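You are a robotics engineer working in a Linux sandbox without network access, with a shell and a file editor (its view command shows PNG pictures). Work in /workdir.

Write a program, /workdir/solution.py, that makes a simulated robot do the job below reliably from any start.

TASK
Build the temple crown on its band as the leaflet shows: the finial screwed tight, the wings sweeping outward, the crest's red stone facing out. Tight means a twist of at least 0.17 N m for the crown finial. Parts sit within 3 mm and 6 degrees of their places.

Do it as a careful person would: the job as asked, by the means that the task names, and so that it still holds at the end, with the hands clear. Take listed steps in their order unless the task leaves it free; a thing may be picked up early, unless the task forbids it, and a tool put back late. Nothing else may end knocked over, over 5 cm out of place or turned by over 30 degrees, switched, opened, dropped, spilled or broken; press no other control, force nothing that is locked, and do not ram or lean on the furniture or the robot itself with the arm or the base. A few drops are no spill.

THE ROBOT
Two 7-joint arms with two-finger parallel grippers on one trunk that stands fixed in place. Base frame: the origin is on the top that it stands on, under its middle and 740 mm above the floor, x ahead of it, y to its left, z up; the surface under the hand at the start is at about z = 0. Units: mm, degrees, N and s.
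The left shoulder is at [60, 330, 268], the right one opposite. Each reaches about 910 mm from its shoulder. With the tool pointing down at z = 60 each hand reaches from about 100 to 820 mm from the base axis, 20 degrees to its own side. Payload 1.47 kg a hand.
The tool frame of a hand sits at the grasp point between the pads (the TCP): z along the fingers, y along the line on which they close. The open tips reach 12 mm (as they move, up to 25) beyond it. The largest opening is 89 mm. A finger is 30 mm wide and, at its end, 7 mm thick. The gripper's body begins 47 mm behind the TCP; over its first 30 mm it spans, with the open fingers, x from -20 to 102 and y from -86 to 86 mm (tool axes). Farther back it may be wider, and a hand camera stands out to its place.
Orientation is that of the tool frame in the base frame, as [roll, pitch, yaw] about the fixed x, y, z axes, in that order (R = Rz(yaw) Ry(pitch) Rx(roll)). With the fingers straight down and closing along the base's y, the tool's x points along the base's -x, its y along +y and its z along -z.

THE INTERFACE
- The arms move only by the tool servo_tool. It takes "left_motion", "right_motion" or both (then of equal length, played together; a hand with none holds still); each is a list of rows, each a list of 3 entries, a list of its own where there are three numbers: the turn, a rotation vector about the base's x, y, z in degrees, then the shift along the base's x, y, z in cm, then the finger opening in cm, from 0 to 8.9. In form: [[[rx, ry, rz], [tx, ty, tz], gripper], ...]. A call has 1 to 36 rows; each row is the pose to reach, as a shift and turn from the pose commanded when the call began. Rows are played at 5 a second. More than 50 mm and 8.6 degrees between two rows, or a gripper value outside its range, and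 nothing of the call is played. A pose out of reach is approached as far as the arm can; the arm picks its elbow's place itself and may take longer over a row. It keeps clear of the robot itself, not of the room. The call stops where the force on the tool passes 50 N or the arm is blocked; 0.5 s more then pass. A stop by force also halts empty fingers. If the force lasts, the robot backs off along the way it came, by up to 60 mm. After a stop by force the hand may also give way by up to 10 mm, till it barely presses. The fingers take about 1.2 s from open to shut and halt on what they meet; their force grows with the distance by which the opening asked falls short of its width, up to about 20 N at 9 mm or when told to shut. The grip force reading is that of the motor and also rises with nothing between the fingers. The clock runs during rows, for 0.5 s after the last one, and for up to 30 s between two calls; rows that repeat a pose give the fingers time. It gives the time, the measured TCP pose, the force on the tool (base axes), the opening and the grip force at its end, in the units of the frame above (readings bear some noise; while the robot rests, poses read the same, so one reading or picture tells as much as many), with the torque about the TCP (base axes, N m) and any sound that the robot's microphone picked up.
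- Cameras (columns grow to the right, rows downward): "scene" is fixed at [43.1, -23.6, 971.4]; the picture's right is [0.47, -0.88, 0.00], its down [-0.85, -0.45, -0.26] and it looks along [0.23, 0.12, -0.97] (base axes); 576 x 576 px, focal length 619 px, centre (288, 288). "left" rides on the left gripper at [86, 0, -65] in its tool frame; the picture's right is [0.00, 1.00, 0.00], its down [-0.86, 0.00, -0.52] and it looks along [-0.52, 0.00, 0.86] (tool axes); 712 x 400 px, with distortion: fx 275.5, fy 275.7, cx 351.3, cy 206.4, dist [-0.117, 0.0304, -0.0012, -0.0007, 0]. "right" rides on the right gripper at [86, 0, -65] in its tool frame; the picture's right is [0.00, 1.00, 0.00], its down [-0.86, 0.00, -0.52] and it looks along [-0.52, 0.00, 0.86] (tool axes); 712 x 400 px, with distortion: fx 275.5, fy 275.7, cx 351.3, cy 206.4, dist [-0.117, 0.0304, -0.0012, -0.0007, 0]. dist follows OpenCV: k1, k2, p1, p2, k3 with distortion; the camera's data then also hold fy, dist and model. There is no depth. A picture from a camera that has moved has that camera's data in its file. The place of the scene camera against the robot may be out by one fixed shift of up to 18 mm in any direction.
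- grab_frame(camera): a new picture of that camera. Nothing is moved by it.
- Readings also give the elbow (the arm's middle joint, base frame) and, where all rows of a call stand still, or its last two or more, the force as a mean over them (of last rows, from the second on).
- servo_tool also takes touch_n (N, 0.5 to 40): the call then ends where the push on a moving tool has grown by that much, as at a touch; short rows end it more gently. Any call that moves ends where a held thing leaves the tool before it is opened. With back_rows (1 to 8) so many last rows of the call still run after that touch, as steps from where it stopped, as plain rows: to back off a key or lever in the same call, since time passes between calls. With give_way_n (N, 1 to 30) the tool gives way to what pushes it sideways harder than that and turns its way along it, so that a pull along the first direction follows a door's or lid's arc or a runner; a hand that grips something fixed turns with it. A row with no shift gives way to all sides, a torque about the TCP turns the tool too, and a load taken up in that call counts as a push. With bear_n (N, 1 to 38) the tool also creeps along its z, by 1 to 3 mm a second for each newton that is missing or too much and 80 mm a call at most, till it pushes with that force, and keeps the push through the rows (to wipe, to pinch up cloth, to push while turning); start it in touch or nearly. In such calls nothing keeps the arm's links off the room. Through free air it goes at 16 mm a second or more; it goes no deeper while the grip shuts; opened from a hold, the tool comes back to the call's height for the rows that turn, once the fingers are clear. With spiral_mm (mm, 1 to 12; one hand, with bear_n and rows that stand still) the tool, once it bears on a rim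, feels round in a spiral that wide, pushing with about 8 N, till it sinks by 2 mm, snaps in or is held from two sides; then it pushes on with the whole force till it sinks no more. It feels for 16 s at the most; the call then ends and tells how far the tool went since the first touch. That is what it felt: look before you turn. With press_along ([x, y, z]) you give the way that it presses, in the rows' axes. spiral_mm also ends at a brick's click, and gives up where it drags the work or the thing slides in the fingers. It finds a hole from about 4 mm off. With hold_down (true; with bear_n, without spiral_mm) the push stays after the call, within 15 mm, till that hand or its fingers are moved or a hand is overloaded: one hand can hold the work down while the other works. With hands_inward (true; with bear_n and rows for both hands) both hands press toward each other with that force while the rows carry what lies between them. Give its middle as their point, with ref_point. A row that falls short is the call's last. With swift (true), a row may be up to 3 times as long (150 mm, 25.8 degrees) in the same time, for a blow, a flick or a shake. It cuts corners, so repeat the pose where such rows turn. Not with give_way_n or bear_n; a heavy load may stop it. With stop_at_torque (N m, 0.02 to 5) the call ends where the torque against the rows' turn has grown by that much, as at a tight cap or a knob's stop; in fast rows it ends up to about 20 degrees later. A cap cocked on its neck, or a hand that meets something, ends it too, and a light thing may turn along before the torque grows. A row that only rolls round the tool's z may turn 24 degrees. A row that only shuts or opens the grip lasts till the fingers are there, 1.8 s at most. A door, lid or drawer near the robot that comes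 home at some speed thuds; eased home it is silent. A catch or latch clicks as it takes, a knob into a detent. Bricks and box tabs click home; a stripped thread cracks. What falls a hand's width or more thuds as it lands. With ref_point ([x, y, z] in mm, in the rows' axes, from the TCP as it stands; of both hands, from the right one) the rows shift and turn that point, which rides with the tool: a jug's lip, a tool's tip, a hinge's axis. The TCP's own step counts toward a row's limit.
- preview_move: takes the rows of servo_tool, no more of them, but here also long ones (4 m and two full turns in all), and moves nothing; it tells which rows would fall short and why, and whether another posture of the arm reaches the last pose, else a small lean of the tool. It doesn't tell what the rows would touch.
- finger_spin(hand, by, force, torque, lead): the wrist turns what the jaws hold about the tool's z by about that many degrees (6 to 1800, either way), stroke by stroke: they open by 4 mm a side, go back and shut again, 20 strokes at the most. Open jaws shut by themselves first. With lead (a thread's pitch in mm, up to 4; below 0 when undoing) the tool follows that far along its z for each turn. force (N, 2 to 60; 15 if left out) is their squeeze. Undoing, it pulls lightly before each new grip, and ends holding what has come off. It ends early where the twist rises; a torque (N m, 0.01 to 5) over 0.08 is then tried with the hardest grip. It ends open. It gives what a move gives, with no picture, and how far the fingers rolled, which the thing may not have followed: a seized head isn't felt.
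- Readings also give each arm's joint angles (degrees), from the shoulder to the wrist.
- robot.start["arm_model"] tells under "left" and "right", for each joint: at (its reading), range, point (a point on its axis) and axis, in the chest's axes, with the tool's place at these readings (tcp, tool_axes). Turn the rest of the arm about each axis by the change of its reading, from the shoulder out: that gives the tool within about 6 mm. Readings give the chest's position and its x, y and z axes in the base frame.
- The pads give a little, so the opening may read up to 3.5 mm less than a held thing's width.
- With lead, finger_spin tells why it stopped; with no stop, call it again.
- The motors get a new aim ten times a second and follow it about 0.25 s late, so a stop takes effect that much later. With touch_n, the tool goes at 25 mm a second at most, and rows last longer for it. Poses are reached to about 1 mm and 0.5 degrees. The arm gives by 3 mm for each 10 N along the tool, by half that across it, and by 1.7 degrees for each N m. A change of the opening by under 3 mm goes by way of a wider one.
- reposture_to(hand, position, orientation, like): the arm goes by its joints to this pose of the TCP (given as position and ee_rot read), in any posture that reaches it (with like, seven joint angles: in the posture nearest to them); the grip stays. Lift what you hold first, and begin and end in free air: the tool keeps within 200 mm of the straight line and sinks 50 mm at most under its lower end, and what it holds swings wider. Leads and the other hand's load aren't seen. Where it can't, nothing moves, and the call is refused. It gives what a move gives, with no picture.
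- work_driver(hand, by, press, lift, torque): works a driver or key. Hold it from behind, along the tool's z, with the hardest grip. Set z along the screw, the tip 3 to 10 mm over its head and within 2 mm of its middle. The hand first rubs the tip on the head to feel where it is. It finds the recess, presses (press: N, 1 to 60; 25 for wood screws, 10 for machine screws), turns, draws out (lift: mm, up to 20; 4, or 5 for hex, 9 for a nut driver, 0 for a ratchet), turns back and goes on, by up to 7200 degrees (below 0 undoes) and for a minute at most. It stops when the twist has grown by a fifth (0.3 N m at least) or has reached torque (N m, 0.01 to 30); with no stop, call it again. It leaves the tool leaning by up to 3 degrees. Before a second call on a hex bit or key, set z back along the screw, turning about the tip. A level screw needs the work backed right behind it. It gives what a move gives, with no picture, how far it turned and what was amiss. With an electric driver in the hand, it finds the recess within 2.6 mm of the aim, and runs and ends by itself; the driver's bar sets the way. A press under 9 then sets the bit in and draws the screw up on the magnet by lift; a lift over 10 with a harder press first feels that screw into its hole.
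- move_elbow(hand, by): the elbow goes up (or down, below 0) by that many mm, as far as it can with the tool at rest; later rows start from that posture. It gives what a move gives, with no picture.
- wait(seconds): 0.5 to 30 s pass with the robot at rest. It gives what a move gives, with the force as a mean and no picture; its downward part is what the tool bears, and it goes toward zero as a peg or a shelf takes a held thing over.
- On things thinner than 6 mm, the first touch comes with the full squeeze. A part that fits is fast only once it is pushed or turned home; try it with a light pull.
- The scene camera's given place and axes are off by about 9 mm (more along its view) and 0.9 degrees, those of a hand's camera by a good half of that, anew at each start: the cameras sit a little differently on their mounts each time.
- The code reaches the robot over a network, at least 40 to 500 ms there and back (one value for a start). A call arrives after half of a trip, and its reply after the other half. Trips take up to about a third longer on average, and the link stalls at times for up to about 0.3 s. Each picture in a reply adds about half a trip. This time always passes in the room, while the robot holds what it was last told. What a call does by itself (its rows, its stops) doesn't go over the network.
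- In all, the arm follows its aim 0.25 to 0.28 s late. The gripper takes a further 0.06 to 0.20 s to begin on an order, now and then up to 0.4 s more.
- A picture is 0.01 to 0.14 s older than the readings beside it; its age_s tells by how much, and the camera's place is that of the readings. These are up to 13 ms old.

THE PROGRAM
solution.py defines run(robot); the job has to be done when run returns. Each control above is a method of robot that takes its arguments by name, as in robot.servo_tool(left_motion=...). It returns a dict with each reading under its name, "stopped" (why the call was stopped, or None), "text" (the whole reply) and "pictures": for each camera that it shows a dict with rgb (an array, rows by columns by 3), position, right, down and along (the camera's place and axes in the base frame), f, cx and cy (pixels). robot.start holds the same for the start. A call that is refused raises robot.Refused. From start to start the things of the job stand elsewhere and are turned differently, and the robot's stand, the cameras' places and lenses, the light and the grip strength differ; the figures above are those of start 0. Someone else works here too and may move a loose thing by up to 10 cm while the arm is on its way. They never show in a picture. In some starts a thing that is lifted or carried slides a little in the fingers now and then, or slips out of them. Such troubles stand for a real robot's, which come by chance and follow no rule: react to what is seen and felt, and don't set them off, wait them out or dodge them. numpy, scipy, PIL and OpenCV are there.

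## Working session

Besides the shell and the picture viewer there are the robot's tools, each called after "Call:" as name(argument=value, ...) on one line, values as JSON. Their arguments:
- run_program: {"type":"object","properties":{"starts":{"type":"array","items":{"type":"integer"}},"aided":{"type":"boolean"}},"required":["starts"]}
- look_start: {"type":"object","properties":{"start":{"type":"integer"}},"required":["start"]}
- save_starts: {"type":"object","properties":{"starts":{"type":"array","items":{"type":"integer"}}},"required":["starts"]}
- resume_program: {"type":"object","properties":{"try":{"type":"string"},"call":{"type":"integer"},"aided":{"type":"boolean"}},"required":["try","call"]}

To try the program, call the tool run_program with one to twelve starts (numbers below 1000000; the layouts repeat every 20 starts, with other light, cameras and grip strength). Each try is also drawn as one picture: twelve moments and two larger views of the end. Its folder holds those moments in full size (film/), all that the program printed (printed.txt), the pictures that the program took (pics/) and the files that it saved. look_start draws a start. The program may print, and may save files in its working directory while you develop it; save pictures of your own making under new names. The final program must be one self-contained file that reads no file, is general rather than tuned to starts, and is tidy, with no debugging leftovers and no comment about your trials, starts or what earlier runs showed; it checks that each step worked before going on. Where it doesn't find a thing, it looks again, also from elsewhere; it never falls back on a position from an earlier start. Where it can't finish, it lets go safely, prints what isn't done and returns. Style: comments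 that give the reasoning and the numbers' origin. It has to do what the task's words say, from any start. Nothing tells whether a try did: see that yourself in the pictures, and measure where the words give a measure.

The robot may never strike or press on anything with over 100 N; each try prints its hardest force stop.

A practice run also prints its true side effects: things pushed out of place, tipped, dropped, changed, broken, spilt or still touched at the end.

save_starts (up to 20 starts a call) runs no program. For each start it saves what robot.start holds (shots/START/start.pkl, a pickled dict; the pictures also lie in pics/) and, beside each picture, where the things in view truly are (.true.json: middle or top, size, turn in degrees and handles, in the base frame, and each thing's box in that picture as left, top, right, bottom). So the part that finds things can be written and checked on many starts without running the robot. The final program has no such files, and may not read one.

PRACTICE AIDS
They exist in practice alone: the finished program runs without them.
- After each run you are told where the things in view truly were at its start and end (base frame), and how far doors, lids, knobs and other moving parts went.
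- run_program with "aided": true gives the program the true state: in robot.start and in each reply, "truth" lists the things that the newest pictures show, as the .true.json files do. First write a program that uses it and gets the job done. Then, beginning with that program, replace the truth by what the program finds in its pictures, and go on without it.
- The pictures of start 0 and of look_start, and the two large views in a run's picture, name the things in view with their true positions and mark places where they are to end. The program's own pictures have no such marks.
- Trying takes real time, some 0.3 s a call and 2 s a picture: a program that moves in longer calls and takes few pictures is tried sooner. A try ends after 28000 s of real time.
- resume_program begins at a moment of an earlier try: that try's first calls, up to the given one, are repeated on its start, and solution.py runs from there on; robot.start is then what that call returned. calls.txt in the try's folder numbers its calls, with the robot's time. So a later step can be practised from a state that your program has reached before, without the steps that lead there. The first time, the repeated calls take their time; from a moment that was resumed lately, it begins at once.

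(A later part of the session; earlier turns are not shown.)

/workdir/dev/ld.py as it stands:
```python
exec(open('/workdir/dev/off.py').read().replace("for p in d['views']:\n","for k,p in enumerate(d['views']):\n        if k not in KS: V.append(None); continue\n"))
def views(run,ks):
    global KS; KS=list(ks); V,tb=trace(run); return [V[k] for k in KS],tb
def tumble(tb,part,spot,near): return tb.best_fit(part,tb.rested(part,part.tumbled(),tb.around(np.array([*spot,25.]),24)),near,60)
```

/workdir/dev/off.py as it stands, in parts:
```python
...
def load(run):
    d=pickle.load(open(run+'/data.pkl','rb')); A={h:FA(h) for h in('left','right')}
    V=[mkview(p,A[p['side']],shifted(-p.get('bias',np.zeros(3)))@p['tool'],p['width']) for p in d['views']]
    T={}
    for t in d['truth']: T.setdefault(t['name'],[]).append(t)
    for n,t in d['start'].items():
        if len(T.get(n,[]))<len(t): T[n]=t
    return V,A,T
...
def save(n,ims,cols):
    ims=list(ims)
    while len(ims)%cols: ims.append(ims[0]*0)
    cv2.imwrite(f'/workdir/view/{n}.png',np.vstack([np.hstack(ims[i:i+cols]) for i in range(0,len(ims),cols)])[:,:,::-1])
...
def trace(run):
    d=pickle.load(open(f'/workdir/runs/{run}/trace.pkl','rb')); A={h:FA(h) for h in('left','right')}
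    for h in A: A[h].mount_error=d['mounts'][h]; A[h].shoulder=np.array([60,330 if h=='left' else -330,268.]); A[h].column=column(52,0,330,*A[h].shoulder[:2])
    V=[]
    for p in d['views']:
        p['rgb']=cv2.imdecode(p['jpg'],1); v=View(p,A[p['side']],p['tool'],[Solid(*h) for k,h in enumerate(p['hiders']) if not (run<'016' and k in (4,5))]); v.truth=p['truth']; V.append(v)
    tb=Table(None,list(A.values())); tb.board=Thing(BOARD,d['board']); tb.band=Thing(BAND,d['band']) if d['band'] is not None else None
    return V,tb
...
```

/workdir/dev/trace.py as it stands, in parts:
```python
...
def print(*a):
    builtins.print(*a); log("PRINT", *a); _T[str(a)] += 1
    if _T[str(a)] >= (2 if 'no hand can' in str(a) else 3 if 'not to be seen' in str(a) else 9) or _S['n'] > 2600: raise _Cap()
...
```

```bash
cd /workdir; for r in 038_start53 038_start47 038_start79; do echo == $r; V='xxxx' W=215 dev/lg $r | sed -n '/FORCED/,$p' | grep -v 'find_parts\|at seat None\|route 2\|touch_n\|refit True\|found wing\|TROUBLE\|tab 0\|no view\|picked' | grep -v 'found crest.*tilt 0' | head -48; done
```

```text
== 038_start53
433   801   89 FORCED DROP fan 2 [184.8 -56.7 275.1]
434   802   89     servo_tool right {} [184.9 -56.6 275.1] w 88.6 F [0.1, 0.5, 0.4] | heard: thud
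435   804   89 PRINT Trouble: forced drop of fan
495   900  107   changed spots [[256.0, -167.0], [260.0, -383.0]]
496   900  107   changed spots [[251.0, -171.0], [241.0, 41.0], [413.0, 167.0], [421.0, -58.0]]
515   923  118   tumbled [62, 63, 64, 65] fan [ 248.6 -191.    22.1] tilt 95 yaw 31 sup 0.78 | err [-0.4  0.   0.1] true tilt 95 yaw -148.0
515   923  119   found fan [ 248.6 -191.    22.1] tilt 95 yaw 31 sup 0.78 | err [-0.4  0.   0.1] true tilt 95 yaw -148.0
519   939  120 PLAN none fan
519   939  127 PLAN none fan
519   939  163 PLAN fan right 6.2 w82 grip [-6.6 17.1 47.6] z [-0.2, -0.97, -0.17] x [-0.74, 0.26, -0.62] tool [ 241.2 -197.8   37.4] heading 173 [  32.  -22.   -5.  176.   26.   30. -168.]
524   976  163   hover fan [ 247.8 -190.8   22.1] tilt 95 yaw 30 sup 0.67 | err [-1.2  0.2  0.1] true tilt 95 yaw -148.0
542   995  163 FORCED DROP fan 0 [ 242.5 -197.4  277.6]
543   996  163     servo_tool right {} [ 242.4 -197.6  277.9] w 89.0 F [0.5, -0.2, 0.3] | heard: thud
544   998  163 PRINT Trouble: forced drop of fan
607  1114  215   changed spots [[266.0, -175.0]]
608  1114  215   changed spots [[241.0, 41.0], [268.0, -173.0], [413.0, 167.0], [421.0, -58.0]]
628  1139  224   tumbled [78, 79, 80, 81] fan [ 253.5 -176.4   57.2] tilt 9 yaw -124 sup 0.24 | err [46.5 27.6  5.2] true tilt 108 yaw 14.0
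628  1139  243   tumbled [78, 79, 80, 81] crest [ 281.1 -160.7   46.6] tilt 51 yaw -2 sup 0.29 | err [89.1 39.3 -1.4] true tilt 6 yaw -90.0
650  1191  253   tumbled [82, 83, 84, 85] fan [ 206.5 -203.8   51.6] tilt 109 yaw 15 sup 0.77 | err [-0.5  0.2 -0.4] true tilt 108 yaw 14.0
650  1191  268   tumbled [82, 83, 84, 85] crest [ 190.6 -192.2   52.9] tilt 165 yaw -120 sup 0.34 | err [-1.4  7.8  4.9] true tilt 6 yaw -90.0
670  1239  291   tumbled [86, 87, 88, 89] crest [ 274.3 -161.6   49.3] tilt 15 yaw -122 sup 0.29 | err [82.3 38.4  1.3] true tilt 6 yaw -90.0
693  1292  312   tumbled [90, 91, 92, 93] crest [211.5  10.2  51.1] tilt 91 yaw -100 sup 0.19 | err [ 19.5 210.2   3.1] true tilt 6 yaw -90.0
713  1337  332   tumbled [94, 95, 96, 97] crest [453.7 143.   34.3] tilt 49 yaw -102 sup 0.21 | err [261.7 343.  -13.7] true tilt 6 yaw -90.0
735  1386  353   tumbled [98, 99, 100, 101] crest [458.  -37.1  32.7] tilt 52 yaw -63 sup 0.26 | err [266.  162.9 -15.3] true tilt 6 yaw -90.0
757  1432  373   tumbled [102, 103, 104, 105] crest [279.7 322.1  45. ] tilt 65 yaw 136 sup 0.36 | err [ 87.7 522.1  -3. ] true tilt 6 yaw -90.0
779  1480  387   tumbled [106, 107, 108, 109] crest [212.7 -27.3  50.7] tilt 90 yaw 171 sup 0.44 | err [ 20.7 172.7   2.7] true tilt 6 yaw -90.0
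799  1520  407   tumbled [110, 111, 112, 113] crest [ 471.3 -120.9   20.4] tilt 75 yaw -148 sup 0.38 | err [279.3  79.1 -27.6] true tilt 6 yaw -90.0
799  1520  407   found fan [ 206.5 -203.8   51.6] tilt 109 yaw 15 sup 0.77 | err [-0.5  0.2 -0.4] true tilt 108 yaw 14.0
802  1544  408 PLAN none fan
802  1544  415 PLAN none fan
802  1544  459 PLAN none fan
802  1544  459 PUSH right [ 195.8 -268.6   64.1] [-0.5  0.2 -0.9] [0.3 0.9 0. ]
813  1592  460 PRINT Trouble: the fan had to be put down for a new grip
874  1693  482   changed spots [[254.0, -141.0], [277.0, -369.0]]
875  1693  483   changed spots [[239.0, -149.0], [241.0, 41.0], [413.0, 167.0], [421.0, -58.0]]
895  1718  493   tumbled [125, 126, 127, 128] fan [ 224.3 -148.8   20.4] tilt 83 yaw 1 sup 0.77 | err [0.3 0.2 0.4] true tilt 83 yaw 1.0
895  1718  494   found fan [ 224.3 -148.8   20.4] tilt 83 yaw 1 sup 0.77 | err [0.3 0.2 0.4] true tilt 83 yaw 1.0
899  1734  496 PLAN none fan
899  1734  503 PLAN none fan
899  1734  546 PLAN fan right 14.5 w82 grip [ 1.5 13.3 51.8] z [0.2, -0.97, -0.17] x [0.74, 0.26, -0.62] tool [ 228.  -151.9   33.7] heading 42 [ 47. -20.  -0. 177.   0.  19.   5.]
904  1771  546   hover fan [ 224.7 -148.8   20.3] tilt 83 yaw 2 sup 0.72 | err [0.7 0.2 0.3] true tilt 83 yaw 1.0
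928  1798  548     route 0 left [407.6  52.9 312.2] [237.7  26.  322.6] [ 11.   2.   2. 112.  49.  92.  58.] [  58.  -58.    7.  163.  -17.   33. -148.]
932  1804  549   held views [130, 131] w 81.4 kept sup 0.62 foot moved [-0.1  0.5 -0.2] turn [-0.9  2.   0.3] fan [351.8 -78.3 249.3] tilt 91 yaw 49 sup 0.68 | err [-0.2 -0.3  0.3] true tilt 90 yaw 49.0
938  1816  549 PRINT Trouble: the fan had to be put down for a new grip
999  1924  571   changed spots [[336.0, 110.0], [350.0, -151.0], [288.0, -365.0], [517.0, -265.0]]
1000  1924  572   changed spots [[341.0, 113.0], [320.0, -157.0], [241.0, 40.0], [421.0, -58.0]]
1020  1948  581   tumbled [143, 144, 145, 146] fan [339.8 118.9  14. ] tilt 90 yaw -1 sup 0.76 | err [-0.2 -0.1  0. ] true tilt 90 yaw -1.0
1020  1948  581   found fan [339.8 118.9  14. ] tilt 90 yaw -1 sup 0.76 | err [-0.2 -0.1  0. ] true tilt 90 yaw -1.0
== 038_start47
491   933  104 FORCED DROP fan 0 [ 356.  -250.1  223.2]
492   934  104     servo_tool right {} [ 356.  -250.1  223.2] w 88.8 F [0.2, -0.2, -0.4] | heard: thud
493   937  104 PRINT Trouble: forced drop of fan
552  1041  124   changed spots [[379.0, -297.0], [197.0, 345.0], [233.0, 327.0], [194.0, -295.0]]
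553  1041  124   changed spots [[378.0, -301.0], [293.0, -45.0], [450.0, -59.0], [164.0, 233.0]]
572  1068  134   tumbled [74, 75, 76, 77] fan [ 354.3 -292.4   52.6] tilt 89 yaw -89 sup 0.77 | err [ 0.3  0.6 -0.4] true tilt 89 yaw -88.0
572  1068  134   found fan [ 354.3 -292.4   52.6] tilt 89 yaw -89 sup 0.77 | err [ 0.3  0.6 -0.4] true tilt 89 yaw -88.0
575  1081  135 PLAN fan right 19.4 w4 grip [-31.1  -0.   83.4] z [0.77, 0.0, -0.64] x [-0.64, 0.0, -0.77] tool [ 355.4 -328.4   84.1] heading 92 [ -22.   -4.   -1.  152.   42.   59. -146.]
579  1087  135   hover fan [ 354.1 -292.4   52.6] tilt 89 yaw -90 sup 0.85 | err [ 0.1  0.6 -0.4] true tilt 89 yaw -88.0
597  1109  136 FORCED DROP fan 2 [284.  -82.  284.5]
598  1110  136     servo_tool right {} [284.2 -82.2 284.6] w 11.9 F [0.6, 0.1, 0.2] | heard: thud
599  1111  136 PRINT Trouble: forced drop of fan
658  1216  156   changed spots [[138.0, -80.0], [368.0, -302.0], [193.0, -295.0]]
659  1216  156   changed spots [[138.0, -80.0], [293.0, -45.0], [377.0, -258.0], [450.0, -59.0]]
680  1244  167   tumbled [90, 91, 92, 93] fan [139.7 -85.5  10. ] tilt 80 yaw 134 sup 0.83 | err [-0.3 -0.5  0. ] true tilt 82 yaw 134.0
680  1244  168   found fan [139.7 -85.5  10. ] tilt 80 yaw 134 sup 0.83 | err [-0.3 -0.5  0. ] true tilt 82 yaw 134.0
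684  1261  170 PLAN fan left 14.5 w82 grip [ 0.  18.5 51.6] z [-0.0, -0.77, -0.64] x [0.0, 0.64, -0.77] tool [138.4 -82.4  28.9] heading -142 [  76.   11.    2.  145.   89.   20. -146.]
689  1272  170   hover fan [139.4 -85.6  10. ] tilt 80 yaw 133 sup 0.79 | err [-0.6 -0.6  0. ] true tilt 82 yaw 134.0
708  1296  170     reposture_to left {} [275.9  11.2 291.8] w 49.3 F [5.7, 3.8, -0.5] | heard: thud / stopped (left hand): the held thing left the tool; the commanded pose is now the measured one
721  1316  171 PRINT Trouble: the fan is not to be seen in the hand
781  1422  192   changed spots [[53.0, 77.0], [140.0, -80.0], [333.0, -440.0], [222.0, -307.0]]
782  1422  194   changed spots [[54.0, 77.0], [293.0, -45.0], [377.0, -257.0], [450.0, -59.0]]
806  1464  206   tumbled [109, 110, 111, 112] fan [57.3 80.8  2.2] tilt 91 yaw 8 sup 0.79 | err [-0.7  0.8  0.2] true tilt 90 yaw -171.0
806  1464  206   found fan [57.3 80.8  2. ] tilt 90 yaw 8 sup 0.79 | err [-0.7  0.8  0. ] true tilt 90 yaw -171.0
810  1483  208 PLAN none fan
810  1483  219 PLAN none fan
810  1483  272 PLAN none fan
810  1483  278 PUSH right [107.7  39.6  25.2] [-0.4 -0.3 -0.9] [-0.6  0.8  0. ]
823  1538  278 PRINT Trouble: the fan had to be put down for a new grip
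885  1648  297   changed spots [[319.0, -429.0], [36.0, 76.0], [218.0, -301.0], [193.0, -442.0]]
886  1648  297   changed spots [[22.0, 68.0], [293.0, -45.0], [377.0, -257.0], [450.0, -59.0]]
905  1675  307   tumbled [124, 125, 126, 127] fan [ 295.5 -400.6   40.5] tilt 36 yaw 7 sup 0.22 | err [ 295.5 -460.6   38.5] true tilt 90 yaw -178.0
919  1706  309     route 0 left [-24.1 111.1 268.4] [ 89.9  30.6 268.4] [114. -51.   2. 151.  -4.  80. -95.] [ 82. -32.  -0. 139.   3.  77.  41.]
932  1730  320   tumbled [128, 129, 130, 131] fan [ 0.3 60.1  3.3] tilt 91 yaw 2 sup 0.60 | err [0.3 0.1 1.3] true tilt 90 yaw -178.0
932  1730  320   found fan [ 0.3 60.1  3.3] tilt 91 yaw 2 sup 0.60 | err [0.3 0.1 1.3] true tilt 90 yaw -178.0
936  1747  322 PLAN none fan
936  1747  327 PLAN none fan
936  1747  369 PLAN none fan
936  1747  386 PRINT Trouble: no hand can get at the fan
996  1882  408   changed spots [[323.0, -431.0], [219.0, -302.0], [211.0, -346.0]]
997  1882  408   changed spots [[22.0, 68.0], [293.0, -45.0], [377.0, -257.0], [450.0, -59.0]]
1016  1908  417   tumbled [143, 144, 145, 146] fan [ 300.9 -395.4   35.8] tilt 95 yaw 123 sup 0.34 | err [ 300.9 -455.4   33.8] true tilt 90 yaw -178.0
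1039  1950  419     route 3 left [230.9 769.4 289.8] [-37.7 119.6 268.4] [-62.  -1.  -6. 108.  -0.  73. -38.] [ 118.  -54.    1.  152.   -4.   79. -118.]
1046  1961  420     route 0 left [-36.1 118.6 268.4] [ 67.6  38.9 268.4] [ 116.  -54.    2.  152.   -3.   79. -119.] [ 86. -36.  -1. 142.   4.  76.  67.]
1059  1987  429   tumbled [151, 152, 153] fan [ 0.2 60.2  3.1] tilt 91 yaw 1 sup 0.58 | err [0.2 0.2 1.1] true tilt 90 yaw -178.0
1059  1987  429   found fan [ 0.2 60.2  3.1] tilt 91 yaw 1 sup 0.58 | err [0.2 0.2 1.1] true tilt 90 yaw -178.0
1063  2002  430 PLAN none fan
1063  2002  437 PLAN none fan
== 038_start79
491   895   93 FORCED DROP fan 1 [ 341.2 -161.2  278. ]
492   896   93     servo_tool right {} [ 341.2 -161.6  278.1] w 88.6 F [-0.5, -0.5, -0.6] | heard: thud
493   898   93 PRINT Trouble: forced drop of fan
553  1003  114   changed spots [[324.0, -454.0], [442.0, -436.0], [79.0, -477.0]]
554  1003  114   changed spots [[358.0, -438.0], [69.0, -477.0], [354.0, -374.0]]
573  1029  124   tumbled [68, 69, 70, 71] fan [ 330.9 -437.8   29.4] tilt 99 yaw -110 sup 0.32 | err [  3.9 -27.8 -18.6] true tilt 34 yaw -92.0
593  1065  136   tumbled [72, 73, 74, 75] fan [ 413.5 -408.9   46.6] tilt 20 yaw 179 sup 0.31 | err [86.5  1.1 -1.4] true tilt 34 yaw -92.0
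610  1097  143   tumbled [76, 77, 78] fan [ 110.7 -446.8   36.8] tilt 68 yaw -46 sup 0.33 | err [-216.3  -36.8  -11.2] true tilt 34 yaw -92.0
629  1127  153   tumbled [79, 80, 81, 82] fan [ 343.5 -307.9   49.9] tilt 35 yaw -91 sup 0.20 | err [ 16.5 102.1   1.9] true tilt 34 yaw -92.0
649  1164  164   tumbled [83, 84, 85, 86] fan [ 326.8 -409.8   48.3] tilt 34 yaw 88 sup 0.75 | err [-0.2  0.2  0.3] true tilt 34 yaw -92.0
649  1164  164   found fan [ 326.8 -409.8   48.3] tilt 34 yaw 88 sup 0.75 | err [-0.2  0.2  0.3] true tilt 34 yaw -92.0
652  1179  166 PLAN fan right 19.7 w4 grip [29.4 -0.  87.1] z [-0.17, 0.0, -0.98] x [-0.98, 0.0, 0.17] tool [ 328.  -363.    65.2] heading -92 [ 20.  -4.   1. 158. -49.  58. 152.]
656  1187  166   hover fan [ 326.5 -409.7   48.3] tilt 34 yaw 88 sup 0.86 | err [-0.5  0.3  0.3] true tilt 34 yaw -92.0
675  1209  166 FORCED DROP fan 0 [ 327.1 -363.3  201. ]
676  1210  166     servo_tool right {} [ 327.5 -363.2  201.4] w 10.7 F [0.2, -1.0, 0.2] | heard: thud
677  1211  166 PRINT Trouble: forced drop of fan
735  1313  186   changed spots [[365.0, -443.0], [41.0, -476.0], [516.0, -361.0]]
736  1313  186   changed spots [[458.0, -440.0], [332.0, -464.0], [393.0, -430.0]]
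755  1338  196   tumbled [99, 100, 101, 102] fan [ 338.  -440.1   38.8] tilt 87 yaw -85 sup 0.26 | err [   4.  -246.1  -13.2] true tilt 79 yaw -92.0
772  1368  205   tumbled [103, 104, 105] fan [  68.5 -445.3   41.5] tilt 29 yaw 1 sup 0.30 | err [-265.5 -251.3  -10.5] true tilt 79 yaw -92.0
791  1402  215   tumbled [106, 107, 108, 109] fan [ 482.7 -323.8   34.5] tilt 90 yaw -69 sup 0.32 | err [ 148.7 -129.8  -17.5] true tilt 79 yaw -92.0
811  1438  224   tumbled [110, 111, 112, 113] fan [ 322.2 -434.3   33.6] tilt 90 yaw -97 sup 0.25 | err [ -11.8 -240.3  -18.4] true tilt 79 yaw -92.0
831  1473  236   tumbled [114, 115, 116, 117] fan [ 430.6 -431.2   39.6] tilt 86 yaw 73 sup 0.25 | err [  96.6 -237.2  -12.4] true tilt 79 yaw -92.0
851  1512  247   tumbled [118, 119, 120, 121] fan [ 365.5 -432.3   41. ] tilt 162 yaw 178 sup 0.28 | err [  31.5 -238.3  -11. ] true tilt 79 yaw -92.0
871  1550  256   tumbled [122, 123, 124, 125] fan [ 375.6 -432.2   33.9] tilt 91 yaw 90 sup 0.26 | err [  41.6 -238.2  -18.1] true tilt 79 yaw -92.0
891  1584  265   tumbled [126, 127, 128, 129] fan [ 469.8 -202.9   45.7] tilt 19 yaw -89 sup 0.31 | err [135.8  -8.9  -6.3] true tilt 79 yaw -92.0
898  1602  266 PRINT Trouble: the fan is not to be seen
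955  1697  284   changed spots [[364.0, -440.0], [41.0, -476.0]]
956  1697  284   changed spots [[370.0, -429.0], [75.0, -477.0], [516.0, -379.0], [310.0, -391.0]]
975  1723  295   tumbled [142, 143, 144, 145] fan [ 382.6 -434.2   39.3] tilt 84 yaw 68 sup 0.33 | err [  48.6 -240.2  -12.7] true tilt 79 yaw -92.0
1006  1776  306   tumbled [148, 149, 150, 151] fan [ 332.9 -436.9   44.1] tilt 94 yaw -82 sup 0.29 | err [  -1.1 -242.9   -7.9] true tilt 79 yaw -92.0
1037  1828  319   tumbled [154, 155, 156, 157] fan [ 495.5 -343.5   39.6] tilt 81 yaw 22 sup 0.38 | err [ 161.5 -149.5  -12.4] true tilt 79 yaw -92.0
1057  1867  330   tumbled [158, 159, 160, 161] fan [ 288.4 -401.9   42.3] tilt 46 yaw -160 sup 0.38 | err [ -45.6 -207.9   -9.7] true tilt 79 yaw -92.0
1059  1881  330     route 0 left [230.3 770.7 290. ] [ 43.4  71.  268.3] [-62.  -1.  -7. 108.  -0.  73. -39.] [  95.  -49.    0.  150.   -2.   74. -152.]
1082  1916  341   tumbled [162, 163, 164, 165] fan [61.4  5.9 45.7] tilt 18 yaw 93 sup 0.32 | err [-272.6  199.9   -6.3] true tilt 79 yaw -92.0
1102  1951  353   tumbled [166, 167, 168, 169] fan [350.4 -72.   59.6] tilt 3 yaw -23 sup 0.32 | err [ 16.4 122.    7.6] true tilt 79 yaw -92.0
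1105  1968  354 PRINT Trouble: the fan is not to be seen
1162  2070  376   changed spots [[359.0, -454.0], [41.0, -476.0], [452.0, -463.0], [464.0, -401.0]]
1163  2070  376   changed spots [[419.0, -408.0], [314.0, -463.0], [77.0, -478.0], [390.0, -430.0]]
1182  2094  385   tumbled [181, 182, 183, 184] fan [ 326.9 -440.4   38.5] tilt 80 yaw -74 sup 0.30 | err [  -7.1 -246.4  -13.5] true tilt 79 yaw -92.0
1199  2125  393   tumbled [185, 186, 187] fan [  69.6 -452.3   38. ] tilt 63 yaw -41 sup 0.29 | err [-264.4 -258.3  -14. ] true tilt 79 yaw -92.0
1218  2156  404   tumbled [188, 189, 190, 191] fan [ 417.8 -435.5   44.7] tilt 86 yaw -105 sup 0.30 | err [  83.8 -241.5   -7.3] true tilt 79 yaw -92.0
1238  2193  414   tumbled [192, 193, 194, 195] fan [ 471.8 -376.6   41.6] tilt 86 yaw -167 sup 0.36 | err [ 137.8 -182.6  -10.4] true tilt 79 yaw -92.0
1258  2229  424   tumbled [196, 197, 198, 199] fan [ 345.2 -440.7   44.1] tilt 89 yaw -87 sup 0.33 | err [  11.2 -246.7   -7.9] true tilt 79 yaw -92.0
1278  2265  436   tumbled [200, 201, 202, 203] fan [ 417.9 -426.3   56.1] tilt 18 yaw -2 sup 0.29 | err [  83.9 -232.3    4.1] true tilt 79 yaw -92.0
1298  2303  444   tumbled [204, 205, 206, 207] fan [ 301.2 -442.1   36.6] tilt 90 yaw -91 sup 0.39 | err [ -32.8 -248.1  -15.4] true tilt 79 yaw -92.0
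1315  2333  453   tumbled [208, 209, 210] fan [ 109.2 -446.9   38.2] tilt 65 yaw -42 sup 0.32 | err [-224.8 -252.9  -13.8] true tilt 79 yaw -92.0
1334  2365  462   tumbled [211, 212, 213, 214] fan [ 397.9 -439.4   38.8] tilt 91 yaw 92 sup 0.27 | err [  63.9 -245.4  -13.2] true tilt 79 yaw -92.0
```

```bash
cd /workdir; V='xxxx' W=215 dev/lg 038_start53 | sed -n '/FORCED DROP crest/,$p' | grep -v 'find_parts\|at seat None\|route 2\|refit True\|TROUBLE\|tab 0\|no view' | head -40; cat > /tmp/v.py <<'EOF'
exec(open('/workdir/dev/ld.py').read())
ims=[]
for run,ks in (('038_start79',(0,-1)),('038_start47',(-1,)),('038_start53',(-1,))):
    d=pickle.load(open(f'/workdir/runs/{run}/trace.pkl','rb')); S=d['scenes']; print([s['n'] for s in S])
    if run=='038_start79': ks=[max(k for k,s in enumerate(S) if s['n']<680), min(k for k,s in enumerate(S) if s['n']>680)]
    ims+=[cv2.imdecode(S[k]['jpg'],1) for k in ks]
save('a',ims,2)
EOF
python3 /tmp/v.py
```

```text
1260  2280  602 FORCED DROP crest 0 [ 194.  -188.5  132.4]
1262  2282  602 PRINT Trouble: forced drop of crest
1323  2393  631   changed spots [[375.0, -145.0], [277.0, -371.0]]
1324  2393  631   changed spots [[230.0, 53.0], [307.0, -156.0], [413.0, 167.0], [421.0, -58.0]]
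1343  2417  649   tumbled [182, 183, 184, 185] crest [ 468.9 -284.7   23. ] tilt 119 yaw 129 sup 0.33 | err [274.9 -71.7 -28. ] true tilt 27 yaw -90.0
1363  2460  669   tumbled [186, 187, 188, 189] crest [ 357.8 -179.1   39.2] tilt 59 yaw 128 sup 0.25 | err [163.8  33.9 -11.8] true tilt 27 yaw -90.0
1383  2503  688   tumbled [190, 191, 192, 193] crest [ 283.6 -344.4   26. ] tilt 53 yaw 4 sup 0.27 | err [  89.6 -131.4  -25. ] true tilt 27 yaw -90.0
1405  2546  708   tumbled [194, 195, 196, 197] crest [ 193.9 -213.4   52. ] tilt 152 yaw 90 sup 0.59 | err [-0.1 -0.4  1. ] true tilt 27 yaw -90.0
1405  2546  708   found crest [ 193.9 -213.4   52. ] tilt 152 yaw 90 sup 0.59 | err [-0.1 -0.4  1. ] true tilt 27 yaw -90.0
1409  2572  709 PLAN none crest
1409  2572  722 PLAN none crest
1409  2572  754 PLAN none crest
1409  2572  755 PUSH right [ 218.9 -205.5   64.5] [-0.1 -0.5 -0.9] [-1.   0.2  0. ]
1416  2615  755     servo_tool right {'touch_n': 8} [ 204.2 -202.5   65.3] w 0.0 F [1.9, -0.4, 1.9] | stopped in row 6 (right hand): the force on the tool changed by as much as was asked; the commanded pose now lies
1417  2617  755 PRINT Trouble: the crest had to be put down for a new grip
1478  2725  781   changed spots [[333.0, -158.0], [272.0, -374.0]]
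1479  2725  782   changed spots [[230.0, 53.0], [413.0, 167.0], [334.0, -146.0], [421.0, -58.0]]
1498  2748  800   tumbled [209, 210, 211, 212] crest [ 357.5 -190.5   35.4] tilt 124 yaw 65 sup 0.26 | err [172.5  23.5 -16.6] true tilt 33 yaw -81.0
1518  2791  819   tumbled [213, 214, 215, 216] crest [ 286.  -338.4   21.8] tilt 59 yaw 40 sup 0.27 | err [ 101.  -124.4  -30.2] true tilt 33 yaw -81.0
1539  2832  838   tumbled [217, 218, 219, 220] crest [ 185.1 -214.    52.3] tilt 147 yaw 100 sup 0.59 | err [0.1 0.  0.3] true tilt 33 yaw -81.0
1539  2832  838   found crest [ 185.1 -214.    52.3] tilt 147 yaw 100 sup 0.59 | err [0.1 0.  0.3] true tilt 33 yaw -81.0
1543  2857  839 PLAN none crest
1543  2857  851 PLAN none crest
1543  2857  881 PLAN none crest
1543  2857  882 PUSH right [ 214.2 -206.8   64.8] [-0.1 -0.5 -0.9] [-1.   0.2  0. ]
1556  2907  882 PRINT Trouble: the crest had to be put down for a new grip
1617  3016  908   changed spots [[206.0, -198.0], [279.0, -366.0]]
1618  3016  909   changed spots [[230.0, 53.0], [170.0, -207.0], [413.0, 166.0], [421.0, -59.0]]
1636  3038  926   tumbled [232, 233, 234] crest [ 149.  -212.3   10.8] tilt 105 yaw -41 sup 0.76 | err [-0.   0.7  0.8] true tilt 103 yaw -39.0
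1636  3038  926   found crest [ 149.  -212.3   10.8] tilt 105 yaw -41 sup 0.76 | err [-0.   0.7  0.8] true tilt 103 yaw -39.0
1637  3038  926 PLAN none crest
1637  3038  938 PLAN none crest
1637  3038  965 PLAN none crest
1637  3038  972 PRINT Trouble: no hand can get at the crest
1695  3184  996   changed spots [[396.0, -142.0]]
1696  3184  996   changed spots [[189.0, -201.0], [230.0, 52.0], [413.0, 166.0], [421.0, -59.0]]
1714  3206 1013   tumbled [246, 247, 248] crest [ 148.8 -212.6   10.8] tilt 106 yaw -41 sup 0.79 | err [-0.2  0.4  0.8] true tilt 103 yaw -39.0
1714  3206 1013   found crest [ 148.8 -212.6   10.8] tilt 106 yaw -41 sup 0.79 | err [-0.2  0.4  0.8] true tilt 103 yaw -39.0
1715  3206 1014 PLAN none crest
1715  3206 1025 PLAN none crest
[94, 150, 223, 357, 467, 553, 554, 652, 735, 736, 955, 956, 1162, 1163]
[95, 160, 228, 314, 374, 472, 552, 553, 575, 658, 659, 684, 781, 782, 810, 885, 886, 936, 996, 997, 1063]
[98, 173, 245, 309, 417, 495, 496, 519, 607, 608, 874, 875, 899, 999, 1000, 1024, 1105, 1169, 1234, 1323, 1324, 1409, 1478, 1479, 1543, 1617, 1618, 1637, 1695, 1696, 1715]
```

View /workdir/view/a.png

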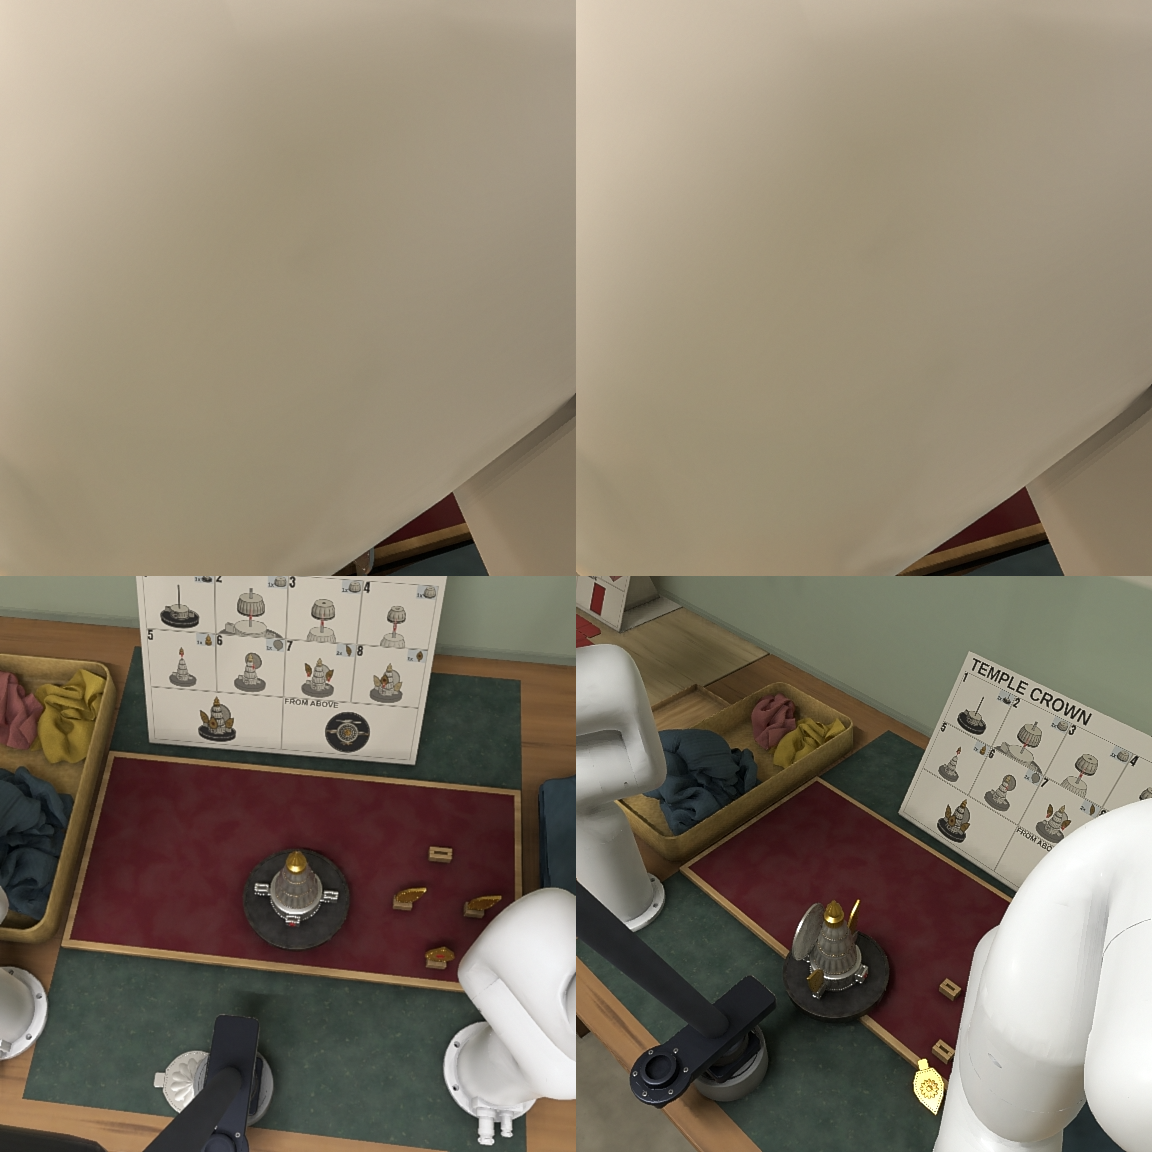

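```bash
cd /workdir; ls; ls dev dev/src; wc -l dev/src/*; cat dev/build.sh
```

```text
dev
mont.py
pics
runs
shots
solution.py
start0
tab.py
view
dev:
b1.py
b2.py
b3.py
ba.py
base.py
build.sh
c1.py
c2.py
c3.py
c4.py
c5.py
cal.pkl
cal13.pkl
chk.py
drop.sh
e1.py
e2.py
e3.py
e4.py
e5.py
e6.py
e7.py
f1.py
final.py
fl.pkl
fl.py
ft.py
h2.py
h4.py
h5.py
h6.py
hook.py
hset.pkl
hset.py
k1.py
l1.py
ld.py
lg
m1.py
m2.py
m3.py
m4.py
m5.py
mc.py
mc2.py
mc3.py
mk.py
mkstate.py
mkx.sh
off.py
p1.py
pr.py
q1.py
q2.py
s1.py
s2.py
s3.py
src
src_v0
src_v1
src_v2
src_v3
src_v4
src_v5
state.pkl
state.txt
sub.py
t1.py
trace.py
u0.py
v1.py
v10.py
v11.py
v2.py
v3.py
v4.py
v5.py
v6.py
v7.py
v8.py
v9.py
vis0.py
w.pkl
w1.py
w2.py
x1.py
x2.py
x3.py
x4.py
x5.py
x6.py
x7.py
xf.py

dev/src:
10_geometry.py
20_kinematics.py
30_arm.py
40_edges.py
50_shapes.py
60_search.py
70_table.py
80_job.py
  163 dev/src/10_geometry.py
  106 dev/src/20_kinematics.py
  269 dev/src/30_arm.py
  269 dev/src/40_edges.py
  186 dev/src/50_shapes.py
   81 dev/src/60_search.py
  312 dev/src/70_table.py
  421 dev/src/80_job.py
 1807 total
#!/bin/bash
cd /workdir; cat dev/src/[1-9]*.py > dev/final.py
if [ "$1" = final ]; then cp dev/final.py solution.py; else cat dev/final.py dev/trace.py > solution.py; fi
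python3 -c "import ast;ast.parse(open('/workdir/solution.py').read())" && wc -l solution.py
```

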